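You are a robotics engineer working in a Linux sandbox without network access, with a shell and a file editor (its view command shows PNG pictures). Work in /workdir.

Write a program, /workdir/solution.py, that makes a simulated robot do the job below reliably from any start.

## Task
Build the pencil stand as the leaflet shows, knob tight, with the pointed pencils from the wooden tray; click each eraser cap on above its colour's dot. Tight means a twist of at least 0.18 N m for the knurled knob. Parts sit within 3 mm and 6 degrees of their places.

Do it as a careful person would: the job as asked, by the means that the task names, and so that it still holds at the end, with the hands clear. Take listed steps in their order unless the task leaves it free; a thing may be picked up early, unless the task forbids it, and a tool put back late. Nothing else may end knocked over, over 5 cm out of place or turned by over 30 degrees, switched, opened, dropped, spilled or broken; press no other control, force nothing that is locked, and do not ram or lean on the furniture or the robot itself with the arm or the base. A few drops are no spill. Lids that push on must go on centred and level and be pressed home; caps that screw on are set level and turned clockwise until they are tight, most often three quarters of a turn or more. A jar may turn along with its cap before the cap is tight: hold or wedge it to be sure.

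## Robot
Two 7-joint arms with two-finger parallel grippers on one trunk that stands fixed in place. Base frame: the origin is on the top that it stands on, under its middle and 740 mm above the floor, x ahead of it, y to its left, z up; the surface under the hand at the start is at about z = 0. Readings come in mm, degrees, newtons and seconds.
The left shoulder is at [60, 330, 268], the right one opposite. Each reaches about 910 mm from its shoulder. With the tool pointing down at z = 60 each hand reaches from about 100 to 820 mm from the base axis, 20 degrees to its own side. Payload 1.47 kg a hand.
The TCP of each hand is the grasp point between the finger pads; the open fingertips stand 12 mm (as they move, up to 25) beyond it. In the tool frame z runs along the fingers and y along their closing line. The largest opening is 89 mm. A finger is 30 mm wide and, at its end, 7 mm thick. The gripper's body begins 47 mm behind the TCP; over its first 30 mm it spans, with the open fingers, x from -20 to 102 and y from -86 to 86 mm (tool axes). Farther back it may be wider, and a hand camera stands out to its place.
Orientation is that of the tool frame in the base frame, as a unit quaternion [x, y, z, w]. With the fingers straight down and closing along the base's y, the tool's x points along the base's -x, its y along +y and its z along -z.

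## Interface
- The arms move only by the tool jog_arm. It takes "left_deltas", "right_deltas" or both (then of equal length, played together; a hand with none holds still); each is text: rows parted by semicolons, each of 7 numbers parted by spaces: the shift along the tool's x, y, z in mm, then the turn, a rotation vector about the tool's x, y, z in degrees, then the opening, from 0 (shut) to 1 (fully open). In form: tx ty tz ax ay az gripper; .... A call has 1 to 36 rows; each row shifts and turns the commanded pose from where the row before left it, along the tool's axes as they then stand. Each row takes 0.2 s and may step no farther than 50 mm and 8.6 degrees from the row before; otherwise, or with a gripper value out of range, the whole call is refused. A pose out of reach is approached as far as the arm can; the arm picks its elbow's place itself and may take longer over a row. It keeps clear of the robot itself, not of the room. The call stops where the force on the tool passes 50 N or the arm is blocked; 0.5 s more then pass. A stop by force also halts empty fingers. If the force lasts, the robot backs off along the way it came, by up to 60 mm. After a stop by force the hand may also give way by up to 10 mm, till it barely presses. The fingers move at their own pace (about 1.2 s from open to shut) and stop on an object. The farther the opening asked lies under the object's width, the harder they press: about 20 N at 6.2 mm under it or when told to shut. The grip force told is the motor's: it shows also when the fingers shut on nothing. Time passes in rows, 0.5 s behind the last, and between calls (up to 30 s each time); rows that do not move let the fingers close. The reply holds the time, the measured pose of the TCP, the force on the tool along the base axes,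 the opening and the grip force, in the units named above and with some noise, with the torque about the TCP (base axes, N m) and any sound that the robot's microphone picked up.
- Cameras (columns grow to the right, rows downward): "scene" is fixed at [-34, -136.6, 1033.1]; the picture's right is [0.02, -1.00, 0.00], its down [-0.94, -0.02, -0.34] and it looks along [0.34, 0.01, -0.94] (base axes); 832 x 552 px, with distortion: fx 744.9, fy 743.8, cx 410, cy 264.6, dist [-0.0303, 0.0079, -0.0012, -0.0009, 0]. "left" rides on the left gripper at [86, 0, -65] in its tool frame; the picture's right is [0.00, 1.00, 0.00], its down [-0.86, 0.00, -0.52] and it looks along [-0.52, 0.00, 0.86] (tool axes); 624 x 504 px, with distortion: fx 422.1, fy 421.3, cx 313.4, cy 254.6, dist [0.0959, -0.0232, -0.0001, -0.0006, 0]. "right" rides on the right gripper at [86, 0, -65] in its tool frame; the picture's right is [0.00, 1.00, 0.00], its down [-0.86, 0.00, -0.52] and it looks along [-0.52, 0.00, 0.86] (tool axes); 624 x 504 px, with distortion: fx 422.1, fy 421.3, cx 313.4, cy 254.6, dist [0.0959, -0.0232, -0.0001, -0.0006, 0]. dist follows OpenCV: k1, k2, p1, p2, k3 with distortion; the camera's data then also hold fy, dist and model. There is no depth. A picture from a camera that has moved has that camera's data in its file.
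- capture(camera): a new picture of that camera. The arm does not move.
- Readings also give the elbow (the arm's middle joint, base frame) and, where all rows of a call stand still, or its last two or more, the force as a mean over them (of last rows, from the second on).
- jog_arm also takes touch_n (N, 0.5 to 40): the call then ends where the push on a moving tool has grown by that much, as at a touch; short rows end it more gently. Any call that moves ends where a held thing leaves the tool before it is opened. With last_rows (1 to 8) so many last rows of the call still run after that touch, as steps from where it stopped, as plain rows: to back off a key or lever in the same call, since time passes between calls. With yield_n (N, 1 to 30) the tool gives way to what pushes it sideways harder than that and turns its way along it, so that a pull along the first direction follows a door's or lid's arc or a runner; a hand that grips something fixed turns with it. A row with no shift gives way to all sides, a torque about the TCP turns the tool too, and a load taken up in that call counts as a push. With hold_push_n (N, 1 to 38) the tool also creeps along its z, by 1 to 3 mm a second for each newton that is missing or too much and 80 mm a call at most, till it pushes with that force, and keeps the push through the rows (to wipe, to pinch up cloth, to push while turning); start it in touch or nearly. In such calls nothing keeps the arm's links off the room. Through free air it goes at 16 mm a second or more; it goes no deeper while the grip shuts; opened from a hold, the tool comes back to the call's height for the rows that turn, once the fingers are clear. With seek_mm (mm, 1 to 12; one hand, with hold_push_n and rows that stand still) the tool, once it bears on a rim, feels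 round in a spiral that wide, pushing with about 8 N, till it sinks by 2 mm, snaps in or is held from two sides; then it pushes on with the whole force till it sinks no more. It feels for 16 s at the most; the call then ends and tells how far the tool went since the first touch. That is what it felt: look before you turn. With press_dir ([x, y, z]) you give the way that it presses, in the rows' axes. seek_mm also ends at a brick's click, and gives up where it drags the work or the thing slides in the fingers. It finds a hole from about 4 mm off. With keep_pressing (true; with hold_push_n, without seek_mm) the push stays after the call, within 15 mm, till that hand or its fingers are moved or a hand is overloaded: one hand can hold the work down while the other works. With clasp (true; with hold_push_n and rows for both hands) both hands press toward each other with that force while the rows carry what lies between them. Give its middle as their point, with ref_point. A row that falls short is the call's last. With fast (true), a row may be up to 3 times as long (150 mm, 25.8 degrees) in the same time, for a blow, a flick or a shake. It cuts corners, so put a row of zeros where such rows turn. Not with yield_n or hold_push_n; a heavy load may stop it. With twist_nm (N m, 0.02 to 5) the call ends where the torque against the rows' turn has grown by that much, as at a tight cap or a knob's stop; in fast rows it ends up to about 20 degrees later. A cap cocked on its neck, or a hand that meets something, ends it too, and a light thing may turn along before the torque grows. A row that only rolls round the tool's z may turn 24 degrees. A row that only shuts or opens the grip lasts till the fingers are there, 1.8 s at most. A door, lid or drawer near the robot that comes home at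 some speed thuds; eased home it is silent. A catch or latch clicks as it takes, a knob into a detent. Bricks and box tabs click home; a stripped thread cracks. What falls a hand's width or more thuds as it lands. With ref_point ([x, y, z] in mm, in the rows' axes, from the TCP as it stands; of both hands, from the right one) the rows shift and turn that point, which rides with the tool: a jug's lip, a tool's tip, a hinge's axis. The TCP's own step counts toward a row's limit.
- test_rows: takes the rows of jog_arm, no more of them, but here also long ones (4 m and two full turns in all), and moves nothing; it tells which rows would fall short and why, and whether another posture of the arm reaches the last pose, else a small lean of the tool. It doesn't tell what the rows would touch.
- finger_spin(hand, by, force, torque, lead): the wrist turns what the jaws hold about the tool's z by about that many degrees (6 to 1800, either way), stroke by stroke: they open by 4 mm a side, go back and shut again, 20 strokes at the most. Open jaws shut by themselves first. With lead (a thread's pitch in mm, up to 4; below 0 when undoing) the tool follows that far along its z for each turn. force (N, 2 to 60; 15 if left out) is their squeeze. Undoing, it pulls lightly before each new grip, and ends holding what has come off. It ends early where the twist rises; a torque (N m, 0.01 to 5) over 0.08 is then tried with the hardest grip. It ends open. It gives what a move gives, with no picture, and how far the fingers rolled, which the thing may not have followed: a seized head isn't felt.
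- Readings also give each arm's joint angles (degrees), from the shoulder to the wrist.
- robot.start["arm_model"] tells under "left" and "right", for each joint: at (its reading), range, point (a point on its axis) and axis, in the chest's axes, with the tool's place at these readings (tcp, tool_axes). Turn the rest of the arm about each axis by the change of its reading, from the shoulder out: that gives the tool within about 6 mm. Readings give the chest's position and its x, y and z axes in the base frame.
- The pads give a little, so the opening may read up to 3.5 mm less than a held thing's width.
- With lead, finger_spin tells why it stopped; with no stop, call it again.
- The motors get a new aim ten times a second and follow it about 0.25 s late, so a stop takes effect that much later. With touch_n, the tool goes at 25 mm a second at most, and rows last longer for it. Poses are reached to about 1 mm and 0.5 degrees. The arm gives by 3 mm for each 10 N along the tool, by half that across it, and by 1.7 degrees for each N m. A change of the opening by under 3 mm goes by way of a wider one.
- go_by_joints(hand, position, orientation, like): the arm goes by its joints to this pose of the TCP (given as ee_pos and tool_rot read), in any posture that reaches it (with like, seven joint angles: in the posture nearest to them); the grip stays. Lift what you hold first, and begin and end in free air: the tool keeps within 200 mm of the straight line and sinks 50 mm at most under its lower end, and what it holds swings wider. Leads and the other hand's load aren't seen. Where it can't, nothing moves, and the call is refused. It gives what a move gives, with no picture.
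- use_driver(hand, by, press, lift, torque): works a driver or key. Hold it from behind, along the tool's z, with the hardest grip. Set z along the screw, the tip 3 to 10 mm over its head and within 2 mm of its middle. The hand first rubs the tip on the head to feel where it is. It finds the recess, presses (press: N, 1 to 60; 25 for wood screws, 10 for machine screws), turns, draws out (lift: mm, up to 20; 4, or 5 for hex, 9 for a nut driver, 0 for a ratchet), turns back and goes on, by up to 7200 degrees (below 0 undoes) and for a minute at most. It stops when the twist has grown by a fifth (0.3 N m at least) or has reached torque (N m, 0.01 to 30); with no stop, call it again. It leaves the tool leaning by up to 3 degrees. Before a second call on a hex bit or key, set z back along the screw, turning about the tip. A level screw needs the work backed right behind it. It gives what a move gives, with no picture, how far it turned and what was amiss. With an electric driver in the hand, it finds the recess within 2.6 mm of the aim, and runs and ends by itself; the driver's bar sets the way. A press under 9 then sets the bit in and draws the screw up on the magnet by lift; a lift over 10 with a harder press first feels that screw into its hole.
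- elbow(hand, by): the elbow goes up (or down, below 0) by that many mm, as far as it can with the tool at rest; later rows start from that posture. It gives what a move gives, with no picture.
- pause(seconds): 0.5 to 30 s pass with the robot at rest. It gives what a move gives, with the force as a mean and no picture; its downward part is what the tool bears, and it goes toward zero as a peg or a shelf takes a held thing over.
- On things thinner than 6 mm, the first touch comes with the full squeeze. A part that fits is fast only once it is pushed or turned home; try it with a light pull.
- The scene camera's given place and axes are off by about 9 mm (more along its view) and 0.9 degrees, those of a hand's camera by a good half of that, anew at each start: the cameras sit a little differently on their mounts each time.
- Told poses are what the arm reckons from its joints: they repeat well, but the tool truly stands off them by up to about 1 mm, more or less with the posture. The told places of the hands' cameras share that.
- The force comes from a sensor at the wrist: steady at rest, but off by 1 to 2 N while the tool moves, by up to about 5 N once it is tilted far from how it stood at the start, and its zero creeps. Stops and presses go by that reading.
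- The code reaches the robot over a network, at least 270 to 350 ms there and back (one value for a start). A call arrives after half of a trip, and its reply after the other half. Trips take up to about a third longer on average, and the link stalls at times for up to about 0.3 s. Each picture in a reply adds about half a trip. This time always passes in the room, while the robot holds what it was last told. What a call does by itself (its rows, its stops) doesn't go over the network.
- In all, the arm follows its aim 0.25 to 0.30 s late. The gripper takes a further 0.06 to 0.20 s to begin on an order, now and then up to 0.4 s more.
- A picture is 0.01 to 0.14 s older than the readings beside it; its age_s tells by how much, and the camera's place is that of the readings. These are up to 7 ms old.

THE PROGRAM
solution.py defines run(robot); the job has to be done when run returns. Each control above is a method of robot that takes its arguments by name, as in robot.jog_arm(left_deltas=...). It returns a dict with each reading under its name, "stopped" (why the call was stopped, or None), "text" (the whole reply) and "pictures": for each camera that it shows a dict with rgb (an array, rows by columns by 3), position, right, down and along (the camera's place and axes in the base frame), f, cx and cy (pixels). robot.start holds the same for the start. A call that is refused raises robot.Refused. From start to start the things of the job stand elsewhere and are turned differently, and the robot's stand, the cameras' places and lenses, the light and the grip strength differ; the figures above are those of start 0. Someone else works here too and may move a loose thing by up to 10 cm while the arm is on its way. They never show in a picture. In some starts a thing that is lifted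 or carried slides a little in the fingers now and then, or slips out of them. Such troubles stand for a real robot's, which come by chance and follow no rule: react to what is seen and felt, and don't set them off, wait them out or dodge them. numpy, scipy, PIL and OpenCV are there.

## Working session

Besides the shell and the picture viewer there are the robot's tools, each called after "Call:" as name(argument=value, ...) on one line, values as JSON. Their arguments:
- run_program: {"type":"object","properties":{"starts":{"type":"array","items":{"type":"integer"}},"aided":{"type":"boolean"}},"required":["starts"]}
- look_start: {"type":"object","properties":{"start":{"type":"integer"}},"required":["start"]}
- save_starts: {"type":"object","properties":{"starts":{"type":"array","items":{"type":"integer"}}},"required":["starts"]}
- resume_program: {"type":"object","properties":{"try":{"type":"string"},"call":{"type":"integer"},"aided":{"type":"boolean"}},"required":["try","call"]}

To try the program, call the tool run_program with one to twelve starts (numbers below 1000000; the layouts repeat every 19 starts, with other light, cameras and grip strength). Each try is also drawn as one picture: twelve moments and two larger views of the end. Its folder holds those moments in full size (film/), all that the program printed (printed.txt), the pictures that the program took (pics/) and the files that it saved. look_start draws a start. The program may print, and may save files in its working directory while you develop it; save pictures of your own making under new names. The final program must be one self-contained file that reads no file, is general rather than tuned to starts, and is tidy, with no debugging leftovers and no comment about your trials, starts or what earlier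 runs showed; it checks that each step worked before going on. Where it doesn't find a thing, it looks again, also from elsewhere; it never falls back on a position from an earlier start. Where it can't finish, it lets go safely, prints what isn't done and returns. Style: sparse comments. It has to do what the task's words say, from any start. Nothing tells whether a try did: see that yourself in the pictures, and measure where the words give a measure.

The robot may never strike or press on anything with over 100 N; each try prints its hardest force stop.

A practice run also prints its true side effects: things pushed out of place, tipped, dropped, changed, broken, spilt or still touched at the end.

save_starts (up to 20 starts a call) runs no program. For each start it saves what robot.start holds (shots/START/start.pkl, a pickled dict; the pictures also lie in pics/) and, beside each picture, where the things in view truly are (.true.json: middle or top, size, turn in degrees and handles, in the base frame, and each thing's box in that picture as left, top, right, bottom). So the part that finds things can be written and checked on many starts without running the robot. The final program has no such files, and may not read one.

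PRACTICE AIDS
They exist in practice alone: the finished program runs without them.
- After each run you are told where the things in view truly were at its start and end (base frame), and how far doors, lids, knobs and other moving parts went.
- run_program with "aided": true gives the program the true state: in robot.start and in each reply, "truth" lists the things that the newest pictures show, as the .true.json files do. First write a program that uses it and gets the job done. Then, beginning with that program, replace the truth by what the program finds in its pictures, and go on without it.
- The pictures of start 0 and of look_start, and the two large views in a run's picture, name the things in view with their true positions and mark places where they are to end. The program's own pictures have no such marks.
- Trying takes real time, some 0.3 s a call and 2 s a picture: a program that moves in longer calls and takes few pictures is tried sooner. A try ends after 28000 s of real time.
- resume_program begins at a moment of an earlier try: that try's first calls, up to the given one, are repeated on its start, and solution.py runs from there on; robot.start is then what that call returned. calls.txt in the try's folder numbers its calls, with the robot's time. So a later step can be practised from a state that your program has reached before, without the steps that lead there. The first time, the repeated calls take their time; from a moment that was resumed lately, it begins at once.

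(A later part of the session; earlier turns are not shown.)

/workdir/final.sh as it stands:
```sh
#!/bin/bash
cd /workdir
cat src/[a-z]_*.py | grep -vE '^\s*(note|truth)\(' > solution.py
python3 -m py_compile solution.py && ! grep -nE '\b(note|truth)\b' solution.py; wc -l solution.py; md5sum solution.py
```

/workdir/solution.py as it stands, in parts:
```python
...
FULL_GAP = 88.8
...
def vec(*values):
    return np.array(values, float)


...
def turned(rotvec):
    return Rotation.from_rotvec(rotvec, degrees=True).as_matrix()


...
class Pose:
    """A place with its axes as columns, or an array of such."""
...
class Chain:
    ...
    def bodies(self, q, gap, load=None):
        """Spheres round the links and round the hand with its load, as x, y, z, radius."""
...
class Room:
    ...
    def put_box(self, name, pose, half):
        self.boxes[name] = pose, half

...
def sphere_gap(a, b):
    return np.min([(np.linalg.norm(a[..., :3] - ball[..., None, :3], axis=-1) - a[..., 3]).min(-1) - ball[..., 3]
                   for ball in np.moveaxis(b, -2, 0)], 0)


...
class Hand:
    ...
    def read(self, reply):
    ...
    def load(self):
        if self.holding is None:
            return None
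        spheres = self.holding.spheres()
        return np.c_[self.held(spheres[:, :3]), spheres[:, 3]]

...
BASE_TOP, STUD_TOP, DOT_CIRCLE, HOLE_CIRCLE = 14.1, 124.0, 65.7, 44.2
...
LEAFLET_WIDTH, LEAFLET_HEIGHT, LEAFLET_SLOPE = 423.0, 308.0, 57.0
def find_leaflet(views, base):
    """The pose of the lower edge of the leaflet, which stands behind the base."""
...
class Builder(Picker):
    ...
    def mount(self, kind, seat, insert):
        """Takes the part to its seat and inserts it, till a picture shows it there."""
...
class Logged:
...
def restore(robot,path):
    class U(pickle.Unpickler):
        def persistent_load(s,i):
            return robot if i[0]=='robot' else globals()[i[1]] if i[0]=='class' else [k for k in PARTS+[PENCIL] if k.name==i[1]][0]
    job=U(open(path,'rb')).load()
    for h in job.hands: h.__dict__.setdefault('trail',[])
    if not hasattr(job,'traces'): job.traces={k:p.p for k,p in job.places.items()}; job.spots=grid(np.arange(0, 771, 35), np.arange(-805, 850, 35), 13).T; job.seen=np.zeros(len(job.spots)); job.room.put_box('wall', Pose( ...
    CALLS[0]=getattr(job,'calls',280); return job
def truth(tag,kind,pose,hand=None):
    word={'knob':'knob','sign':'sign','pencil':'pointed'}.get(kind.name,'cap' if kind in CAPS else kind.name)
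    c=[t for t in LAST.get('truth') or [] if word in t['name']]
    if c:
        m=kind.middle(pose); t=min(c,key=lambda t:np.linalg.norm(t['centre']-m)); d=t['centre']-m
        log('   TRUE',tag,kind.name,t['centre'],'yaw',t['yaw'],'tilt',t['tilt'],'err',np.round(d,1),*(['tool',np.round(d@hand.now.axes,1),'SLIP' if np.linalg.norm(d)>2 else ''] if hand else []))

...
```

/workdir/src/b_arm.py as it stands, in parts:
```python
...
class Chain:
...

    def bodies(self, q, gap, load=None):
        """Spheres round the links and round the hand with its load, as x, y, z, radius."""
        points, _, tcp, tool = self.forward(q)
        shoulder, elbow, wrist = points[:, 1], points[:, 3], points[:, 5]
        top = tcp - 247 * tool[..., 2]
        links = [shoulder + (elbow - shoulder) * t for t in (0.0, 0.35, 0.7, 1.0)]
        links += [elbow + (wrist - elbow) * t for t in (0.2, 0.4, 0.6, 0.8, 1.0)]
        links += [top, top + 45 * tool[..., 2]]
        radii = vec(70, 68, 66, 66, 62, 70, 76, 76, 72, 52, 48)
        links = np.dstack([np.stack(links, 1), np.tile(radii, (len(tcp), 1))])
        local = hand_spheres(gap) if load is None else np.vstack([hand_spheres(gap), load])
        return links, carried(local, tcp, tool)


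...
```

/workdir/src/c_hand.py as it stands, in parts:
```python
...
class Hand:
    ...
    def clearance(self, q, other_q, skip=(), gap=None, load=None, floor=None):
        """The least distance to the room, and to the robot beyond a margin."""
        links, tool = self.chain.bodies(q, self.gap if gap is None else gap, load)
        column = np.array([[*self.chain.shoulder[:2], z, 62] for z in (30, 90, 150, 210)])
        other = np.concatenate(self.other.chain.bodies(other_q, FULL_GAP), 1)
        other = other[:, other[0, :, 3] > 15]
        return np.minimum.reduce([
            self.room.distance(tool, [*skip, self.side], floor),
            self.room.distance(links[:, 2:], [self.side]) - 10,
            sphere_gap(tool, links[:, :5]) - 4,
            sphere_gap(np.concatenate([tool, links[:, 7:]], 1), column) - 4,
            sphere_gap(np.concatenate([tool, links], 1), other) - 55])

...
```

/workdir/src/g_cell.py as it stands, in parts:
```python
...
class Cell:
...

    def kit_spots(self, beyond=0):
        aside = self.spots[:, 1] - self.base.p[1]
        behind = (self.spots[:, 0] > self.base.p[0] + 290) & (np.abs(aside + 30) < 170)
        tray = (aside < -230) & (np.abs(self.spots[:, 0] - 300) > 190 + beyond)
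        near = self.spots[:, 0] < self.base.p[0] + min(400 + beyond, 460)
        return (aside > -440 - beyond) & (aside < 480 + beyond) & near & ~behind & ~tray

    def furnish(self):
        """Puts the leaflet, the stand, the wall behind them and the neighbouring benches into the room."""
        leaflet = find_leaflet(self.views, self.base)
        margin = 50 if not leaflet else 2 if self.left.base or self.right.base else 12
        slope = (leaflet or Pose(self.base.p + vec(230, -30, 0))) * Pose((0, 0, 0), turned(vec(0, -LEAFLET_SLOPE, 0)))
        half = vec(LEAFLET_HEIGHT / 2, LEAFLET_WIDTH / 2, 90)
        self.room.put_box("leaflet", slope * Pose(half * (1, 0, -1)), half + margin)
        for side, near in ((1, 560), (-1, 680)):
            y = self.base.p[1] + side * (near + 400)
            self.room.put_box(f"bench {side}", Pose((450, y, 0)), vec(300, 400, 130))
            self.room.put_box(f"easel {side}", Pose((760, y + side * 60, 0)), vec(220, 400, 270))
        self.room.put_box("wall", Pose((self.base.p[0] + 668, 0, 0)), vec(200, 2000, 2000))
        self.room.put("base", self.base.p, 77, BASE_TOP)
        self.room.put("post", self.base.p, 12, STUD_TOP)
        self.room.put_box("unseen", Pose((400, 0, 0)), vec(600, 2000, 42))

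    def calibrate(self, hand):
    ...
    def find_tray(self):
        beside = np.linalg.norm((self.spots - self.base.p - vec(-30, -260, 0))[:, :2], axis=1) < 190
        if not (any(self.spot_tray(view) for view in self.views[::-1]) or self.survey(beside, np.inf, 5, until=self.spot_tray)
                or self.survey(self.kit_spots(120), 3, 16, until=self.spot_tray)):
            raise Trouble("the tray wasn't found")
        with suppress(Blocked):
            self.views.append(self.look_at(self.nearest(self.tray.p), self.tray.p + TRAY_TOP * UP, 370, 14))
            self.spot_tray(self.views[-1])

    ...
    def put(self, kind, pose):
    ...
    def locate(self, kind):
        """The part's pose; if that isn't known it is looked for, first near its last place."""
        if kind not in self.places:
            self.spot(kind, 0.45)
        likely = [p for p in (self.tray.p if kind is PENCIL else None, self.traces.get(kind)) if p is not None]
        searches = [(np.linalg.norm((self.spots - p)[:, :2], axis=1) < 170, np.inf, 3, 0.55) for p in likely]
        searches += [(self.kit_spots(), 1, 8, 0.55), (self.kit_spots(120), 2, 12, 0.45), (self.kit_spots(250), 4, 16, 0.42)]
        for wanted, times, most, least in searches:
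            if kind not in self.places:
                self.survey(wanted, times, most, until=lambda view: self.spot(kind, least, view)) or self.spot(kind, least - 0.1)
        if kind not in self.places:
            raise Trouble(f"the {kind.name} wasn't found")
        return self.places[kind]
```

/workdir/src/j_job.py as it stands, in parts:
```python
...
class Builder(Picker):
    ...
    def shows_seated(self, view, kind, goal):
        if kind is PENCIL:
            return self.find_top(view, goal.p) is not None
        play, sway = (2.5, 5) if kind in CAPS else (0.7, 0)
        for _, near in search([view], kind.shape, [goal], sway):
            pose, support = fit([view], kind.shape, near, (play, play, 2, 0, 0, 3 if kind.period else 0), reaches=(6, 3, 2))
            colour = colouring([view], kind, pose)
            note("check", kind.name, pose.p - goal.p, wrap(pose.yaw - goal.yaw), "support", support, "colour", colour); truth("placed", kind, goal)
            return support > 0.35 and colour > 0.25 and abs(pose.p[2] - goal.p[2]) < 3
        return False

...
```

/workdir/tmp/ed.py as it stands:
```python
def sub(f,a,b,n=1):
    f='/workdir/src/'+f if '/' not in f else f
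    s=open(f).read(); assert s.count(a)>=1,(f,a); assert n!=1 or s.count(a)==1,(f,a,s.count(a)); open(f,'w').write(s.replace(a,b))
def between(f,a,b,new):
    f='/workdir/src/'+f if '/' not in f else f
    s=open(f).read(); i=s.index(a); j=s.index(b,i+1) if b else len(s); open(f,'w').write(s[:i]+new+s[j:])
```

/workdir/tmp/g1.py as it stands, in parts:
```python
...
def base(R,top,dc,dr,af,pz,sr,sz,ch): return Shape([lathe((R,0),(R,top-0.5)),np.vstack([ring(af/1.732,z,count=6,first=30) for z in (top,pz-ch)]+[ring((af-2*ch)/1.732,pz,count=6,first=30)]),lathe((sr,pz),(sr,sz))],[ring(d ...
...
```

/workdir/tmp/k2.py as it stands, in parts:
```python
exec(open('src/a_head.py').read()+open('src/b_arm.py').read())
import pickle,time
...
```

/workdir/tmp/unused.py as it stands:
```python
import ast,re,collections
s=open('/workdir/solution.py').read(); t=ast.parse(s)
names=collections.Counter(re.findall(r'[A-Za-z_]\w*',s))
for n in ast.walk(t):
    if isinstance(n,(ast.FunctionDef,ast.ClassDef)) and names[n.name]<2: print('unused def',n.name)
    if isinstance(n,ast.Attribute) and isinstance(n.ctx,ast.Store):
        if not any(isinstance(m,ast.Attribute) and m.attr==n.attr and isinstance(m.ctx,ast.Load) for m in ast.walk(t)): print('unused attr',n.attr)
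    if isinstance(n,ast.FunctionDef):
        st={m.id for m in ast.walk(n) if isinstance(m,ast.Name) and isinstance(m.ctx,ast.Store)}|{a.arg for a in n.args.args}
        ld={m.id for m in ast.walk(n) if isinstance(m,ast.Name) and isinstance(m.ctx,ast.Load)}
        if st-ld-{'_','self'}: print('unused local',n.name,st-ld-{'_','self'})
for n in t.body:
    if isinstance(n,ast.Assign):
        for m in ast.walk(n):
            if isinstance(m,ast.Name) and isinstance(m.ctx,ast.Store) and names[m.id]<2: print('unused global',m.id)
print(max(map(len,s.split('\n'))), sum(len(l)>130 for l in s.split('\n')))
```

View /workdir/tmp/a.png

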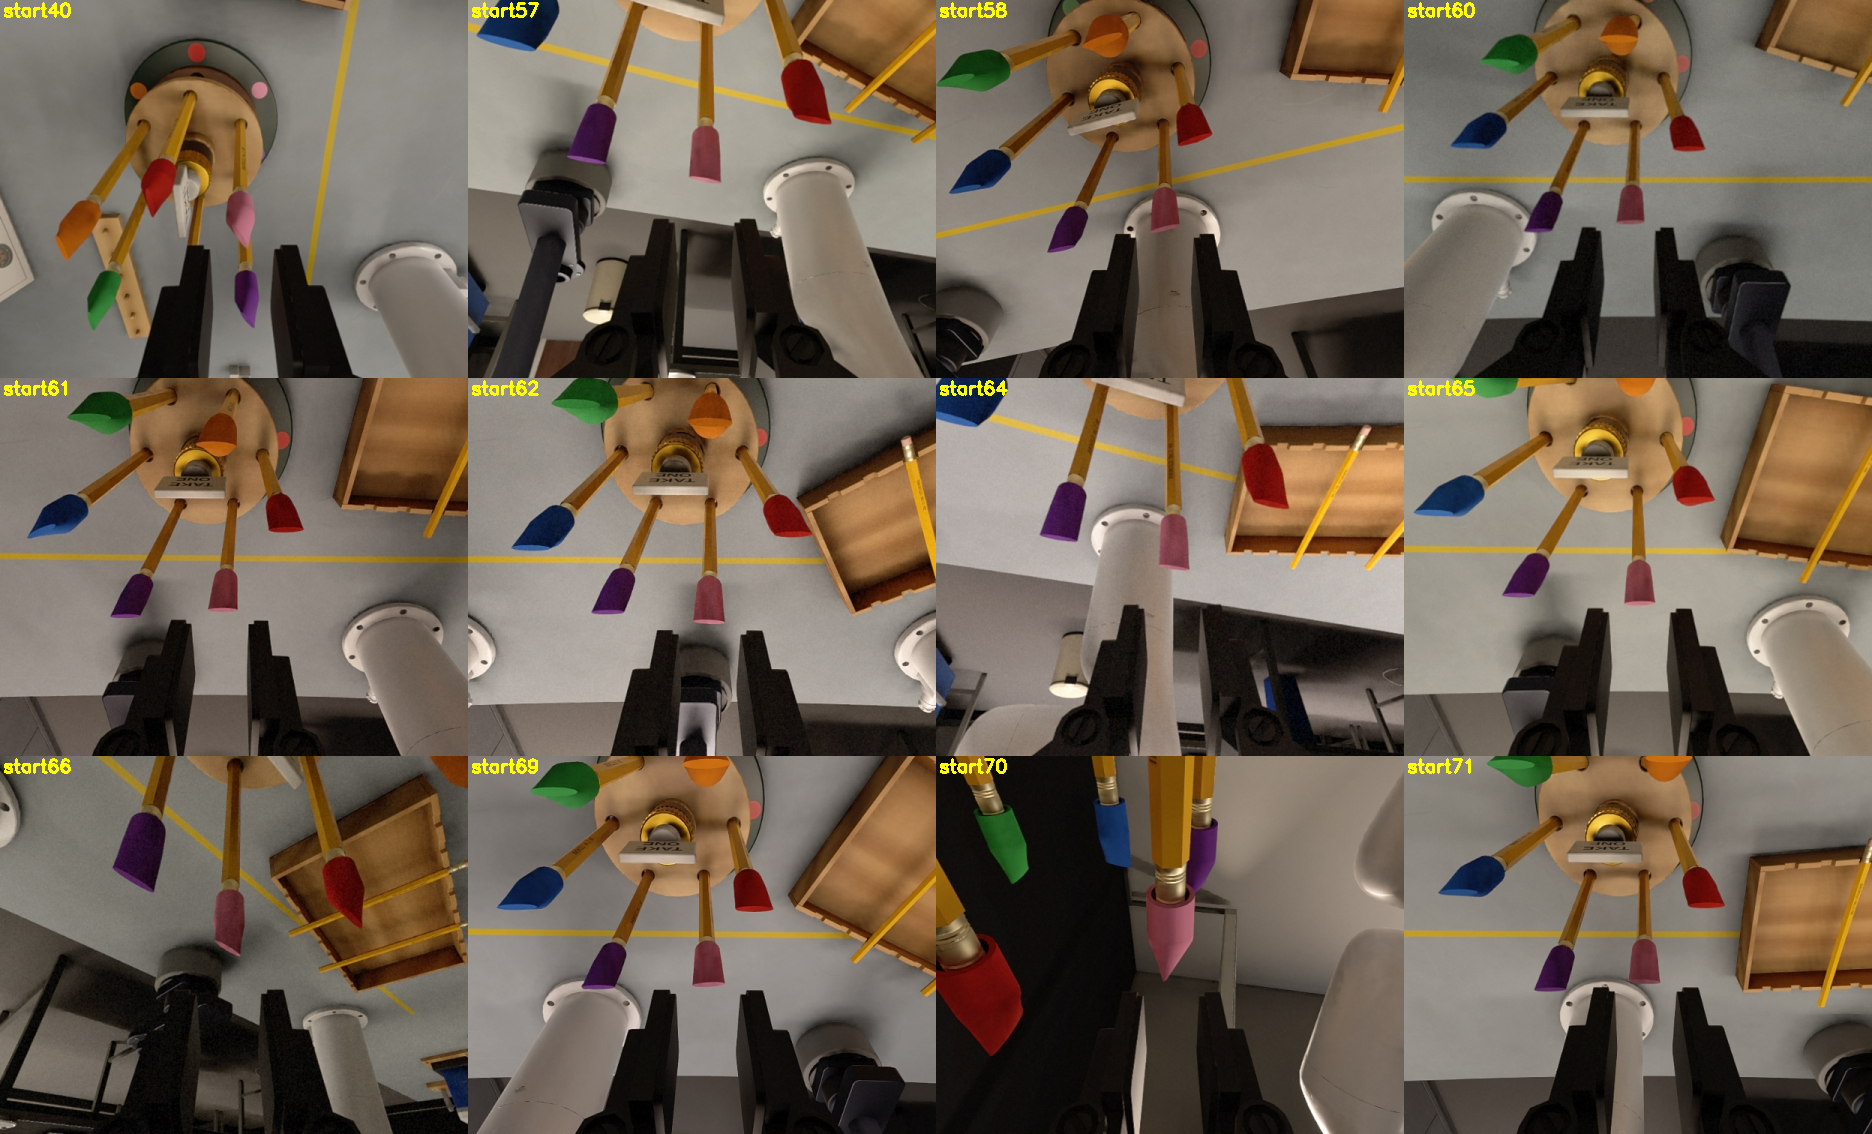

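```bash
cd /workdir && grep -h "would meet" runs/02[0-7]_start*/log.txt | sed -E 's/.*\(row [0-9]+: //' | sort | uniq -c; cat > tmp/guard.py <<'E'
import os,sys,time,glob
os.chdir('/workdir/tmp')
exec(open('/workdir/solution.py').read())
def log(*a): pass
def parts(h,q,oq,gap):
    links, tool = h.chain.bodies(q[None], gap)
    other = np.concatenate(h.other.chain.bodies(oq, FULL_GAP), 1); other = other[:, other[0, :, 3] > 15]
    column = np.array([[*h.chain.shoulder[:2], z, 62] for z in (30, 90, 150, 210)])
    a=np.concatenate([tool, links], 1)[0]; b=other[0]
    D=np.linalg.norm(a[:,None,:3]-b[None,:,:3],axis=2)-a[:,3:]-b[:,3]; i,j=np.unravel_index(D.argmin(),D.shape)
    ocol=np.array([[*h.other.chain.shoulder[:2], z, 62] for z in (30, 90, 150, 210)])
    return round(D.min()),(i-len(tool[0]) if i>=len(tool[0]) else 'tool%d'%i,j),'othercol',round(sphere_gap(a[None],ocol)[0]),'self',round(sphere_gap(tool, links[:, :5])[0]),round(sphere_gap(np.concatenate([tool, links[:, 7:]], 1), column)[0])
for d in sorted(glob.glob('/workdir/runs/02[0-7]_start*')):
    if not os.path.exists(d+'/log.txt') or 'would meet' not in open(d+'/log.txt').read() or not os.path.exists(d+'/cp_1.pkl'): continue
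    job=restore(Logged.__new__(Logged),d+'/cp_1.pkl')
    f=open(d+'/rec.pkl','rb'); pickle.load(f); last=None
    while 1:
        try: n,r=pickle.load(f)
        except EOFError: break
        if isinstance(r,dict) and 'would meet' in r['text']:
            t=[l for l in r['text'].split('\n') if 'would meet' in l][0]
            h=job.left if t.startswith('left') else job.right
            out=parts(h,np.array(r[h.side+'_joint angles']),np.array(r[h.other.side+'_joint angles']),r[h.side+'_finger_gap'])
            if out!=last: print(d[-11:],t.split('would meet')[1][:22],out,np.round(r[h.side+'_joint angles']))
            last=out
E
python3 tmp/guard.py
```

```text
      1 the arm would meet the other arm; short by 10.0 mm and 7.0 degrees)
      1 the arm would meet the other arm; short by 13.0 mm and 5.0 degrees)
      1 the arm would meet the other arm; short by 13.0 mm and 7.0 degrees)
      1 the arm would meet the other arm; short by 14.0 mm and 5.0 degrees)
      1 the arm would meet the other arm; short by 19.0 mm and 3.0 degrees)
      1 the arm would meet the other arm; short by 20.0 mm and 0.0 degrees)
      1 the arm would meet the other arm; short by 3.0 mm and 3.0 degrees)
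      1 the arm would meet the other arm; short by 3.0 mm and 7.0 degrees)
      1 the arm would meet the other arm; short by 6.0 mm and 7.0 degrees)
      1 the arm would meet the other arm; short by 9.0 mm and 4.0 degrees)
      2 the arm would meet the other arm; short by 9.0 mm and 7.0 degrees)
      1 the arm would meet the robot's body; short by 16.0 mm and 3.0 degrees)
      1 the arm would meet the robot's body; short by 21.0 mm and 6.0 degrees)
/020_start7  the other arm; short  (53, ('tool1', 0), 'othercol', 50, 'self', 269, 423) [ 58.  53.  22.  61.   2.  68. -72.]
021_start26  the other arm; short  (35, ('tool1', 0), 'othercol', 16, 'self', 270, 421) [ 50.  61.  42.  60. -18.  68. -78.]
026_start29  the robot's body; sho (431, ('tool38', 0), 'othercol', 439, 'self', 93, 32) [-26. -12.   5. 175.  87. 107.  14.]
026_start29  the robot's body; sho (432, ('tool38', 0), 'othercol', 442, 'self', 95, 35) [-25. -16.   6. 175.  90. 107.  18.]
027_start64  the other arm; short  (45, ('tool1', 0), 'othercol', 33, 'self', 271, 419) [ 57.  55.  25.  62.  -1.  66. -74.]
027_start64  the other arm; short  (46, ('tool1', 0), 'othercol', 33, 'self', 271, 419) [ 57.  55.  25.  62.  -1.  66. -74.]
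027_start64  the other arm; short  (37, ('tool1', 0), 'othercol', 17, 'self', 270, 420) [ 56.  57.  28.  60.  -4.  66. -87.]
027_start64  the other arm; short  (36, ('tool1', 0), 'othercol', 16, 'self', 271, 420) [ 56.  57.  28.  61.  -4.  66. -87.]
027_start64  the other arm; short  (57, ('tool27', 0), 'othercol', 64, 'self', 267, 382) [ 28.  63.  77.  82. -56.  75.  87.]
```

```bash
cd /workdir && python3 - <<'E'
exec(open('tmp/ed.py').read())
sub('c_hand.py','''        column = np.array([[*self.chain.shoulder[:2], z, 62] for z in (30, 90, 150, 210)])
        other = np.concatenate(self.other.chain.bodies(other_q, FULL_GAP), 1)
''','''        other = np.concatenate([*self.other.chain.bodies(other_q, FULL_GAP), self.other.chain.column()], 1)
''')
sub('c_hand.py','''links[:, 7:]], 1), column) - 4,''','''links[:, 7:]], 1), self.chain.column()) - 4,''')
sub('c_hand.py','''other) - 55])''','''other) - 58])''')
sub('b_arm.py','''    def bodies(self, q, gap, load=None):''','''    def column(self):
        return np.array([[(*self.shoulder[:2], z, 62) for z in (30, 90, 150, 210)]])

    def bodies(self, q, gap, load=None):''')
E
./mk.sh "" 99; cat > tmp/leaf.py <<'E'
import os,sys,time,glob,re
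os.chdir('/workdir/tmp')
exec(open('/workdir/solution.py').read())
def log(*a): pass
for d in sorted(glob.glob('/workdir/runs/02[67]_start*'))[int(sys.argv[1])::4]:
    job=restore(Logged.__new__(Logged),d+'/cp_1.pkl')
    ns=len(glob.glob(d+'/v_00*_survey*'))+len(glob.glob(d+'/v_01[0-2]_survey*'))
    full=find_leaflet(job.views,job.base)
    m=[h.mount.copy() for h in job.hands]
    for h in job.hands: h.mount=np.zeros(7)
    out=[]
    for n in range(1,ns+1):
        l=find_leaflet(job.views[:n],job.base); out.append(l and round(float(np.linalg.norm(l.p-full.p))))
    print(d[-11:],ns,full and (np.round(full.p-job.base.p),round(full.yaw)),out,flush=True)
E
for k in 0 1 2 3; do python3 tmp/leaf.py $k > tmp/l$k.txt & done; wait; cat tmp/l[0-3].txt; (python3 tmp/reach.py 1 fallen 120 > tmp/r1.txt & python3 tmp/reach.py 2 moved 120 > tmp/r2.txt & python3 tmp/reach.py 3 moved 100 > tmp/r3.txt; wait; cat tmp/r[123].txt)
```

```text
026_start21 6 (array([228., -26.,   0.]), -2) [None, 45, 45, 37, 37, 37]
026_start35 6 (array([242., -35.,   0.]), 6) [None, 7, 7, 7, 7, 7]
026_start49 6 (array([256., -17.,   0.]), 2) [None, 0, 0, 7, 7, 7]
027_start58 6 (array([249., -53.,   0.]), 2) [None, None, 9, 9, 0, 0]
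027_start64 5 (array([256.,  10.,   0.]), 0) [None, None, 9, 0, 0]
027_start70 5 (array([235.,  -8.,   0.]), 0) [None, 11, 11, 11, 7]
026_start22 6 (array([256.,   1.,   0.]), 0) [None, 11, 11, 7, 7, 7]
026_start39 7 (array([249., -53.,   0.]), 4) [None, None, 7, 0, 0, 0, 0]
026_start55 6 (array([228., -44.,   0.]), -4) [None, 7, 7, 7, 7, 7]
027_start60 6 (array([256.,   1.,   0.]), 0) [None, 7, 7, 7, 0, 0]
027_start65 6 (array([221.,  19.,   0.]), 0) [None, 0, 9, 0, 0, 0]
027_start71 6 (array([ 214., -152.,    0.]), 10) [None, 11, 11, 7, 7, 7]
026_start25 6 (array([228., -80.,   0.]), 2) [None, 7, 7, 7, 7, 7]
026_start43 6 (array([242., -44.,   0.]), 2) [None, 11, 11, 11, 11, 11]
027_start40 6 (array([235.,  10.,   0.]), -2) [None, 14, 14, 7, 0, 0]
027_start61 6 (array([235.,   1.,   0.]), -4) [None, 0, 0, 0, 0, 0]
027_start66 6 (array([214., -89.,   0.]), 2) [None, 7, 7, 7, 11, 11]
026_start29 6 (array([221., -17.,   0.]), -2) [None, 19, 19, 11, 11, 11]
026_start46 6 (array([221.,  19.,   0.]), 0) [None, 0, 0, 0, 0, 0]
027_start57 6 (array([221., -35.,   0.]), 6) [None, 7, 7, 7, 7, 7]
027_start62 6 (array([242., -44.,   0.]), 4) [None, 14, 14, 7, 7, 7]
027_start69 6 (array([242., -44.,   0.]), 0) [None, 19, 19, 7, 7, 7]
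/021_start22 brass spacer [250. 248.  15.] tilt 90 way 105 NONE [(18, 'base'), (38, 'discs')] 0.2
/020_start13 red cap [261. 243.   6.] tilt 90 way 15 NONE [(12, 'base'), (32, 'discs')] 0.7
/021_start26 top collar [ 205. -309.   15.] tilt 90 way -150 NONE [(39, 'base'), (59, 'discs')] 0.8
s/020_start1 green cap [ 281. -259.    6.] tilt 90 way -45 NONE [(10, 'base'), (30, 'discs')] 0.8
fallen {'Clearing': 29, 'Seat': 87, 'NONE': 4}
moved {'Seat': 119, 'Clearing': 1}
moved {'Seat': 99, 'Clearing': 1}
```

```bash
cd /workdir && python3 - <<'E'
exec(open('tmp/ed.py').read())
sub('g_cell.py','''        margin = 50 if not leaflet else 2 if self.left.base or self.right.base else 12
        slope = (leaflet or Pose(self.base.p + vec(230, -30, 0))) * Pose((0, 0, 0), turned(vec(0, -LEAFLET_SLOPE, 0)))
        half = vec(LEAFLET_HEIGHT / 2, LEAFLET_WIDTH / 2, 90)
        self.room.put_box("leaflet", slope * Pose(half * (1, 0, -1)), half + margin)
''','''        if leaflet:
            margin = 2 if self.left.base or self.right.base else 12
            slope = leaflet * Pose((0, 0, 0), turned(vec(0, -LEAFLET_SLOPE, 0)))
            half = vec(LEAFLET_HEIGHT / 2, LEAFLET_WIDTH / 2, 90)
            self.room.put_box("leaflet", slope * Pose(half * (1, 0, -1)), half + margin)
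            self.room.put_box("unseen", Pose((400, 0, 0)), vec(600, 2000, 42))
''')
sub('g_cell.py','''        self.room.put("post", self.base.p, 12, STUD_TOP)
        self.room.put_box("unseen", Pose((400, 0, 0)), vec(600, 2000, 42))
''','''        self.room.put("post", self.base.p, 12, STUD_TOP)
''')
sub('g_cell.py','''        beside = np.linalg.norm((self.spots - self.base.p - vec(-30, -260, 0))[:, :2], axis=1) < 190
''','''        beside = self.spots_near(self.base.p + vec(-30, -260, 0), 190)
''')
sub('g_cell.py','''[(np.linalg.norm((self.spots - p)[:, :2], axis=1) < 170, np.inf, 3, 0.55) for p in likely]''','''[(self.spots_near(p, 170), np.inf, 3, 0.55) for p in likely]''')
sub('g_cell.py','''    def kit_spots(self, beyond=0):
''','''    def spots_near(self, p, radius):
        return np.linalg.norm((self.spots - p)[:, :2], axis=1) < radius

    def kit_spots(self, beyond=0):
        """Where to look first for the parts, or in a margin beyond that."""
''')
sub('j_job.py','''"support", support, "colour", colour); truth("placed", kind, goal)''','''"support", support, "colour", colour); truth("placed", kind, goal)''')
E
./final.sh; python3 tmp/unused.py; awk 'length>128{print FILENAME": "FNR": "length}' solution.py; cp solution.py final_v1.py
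```

```text
1830 solution.py
53f7cbcc84923b0ea63e503fe974e75c  solution.py
unused local find_leaflet {'score'}
unused def run
unused def __call__
unused def __mul__
unused def __getitem__
unused local poses {'hand'}
133 5
solution.py: 311: 130
solution.py: 331: 132
solution.py: 537: 133
solution.py: 1010: 131
solution.py: 1241: 129
solution.py: 1263: 129
solution.py: 1423: 132
solution.py: 1731: 133
```

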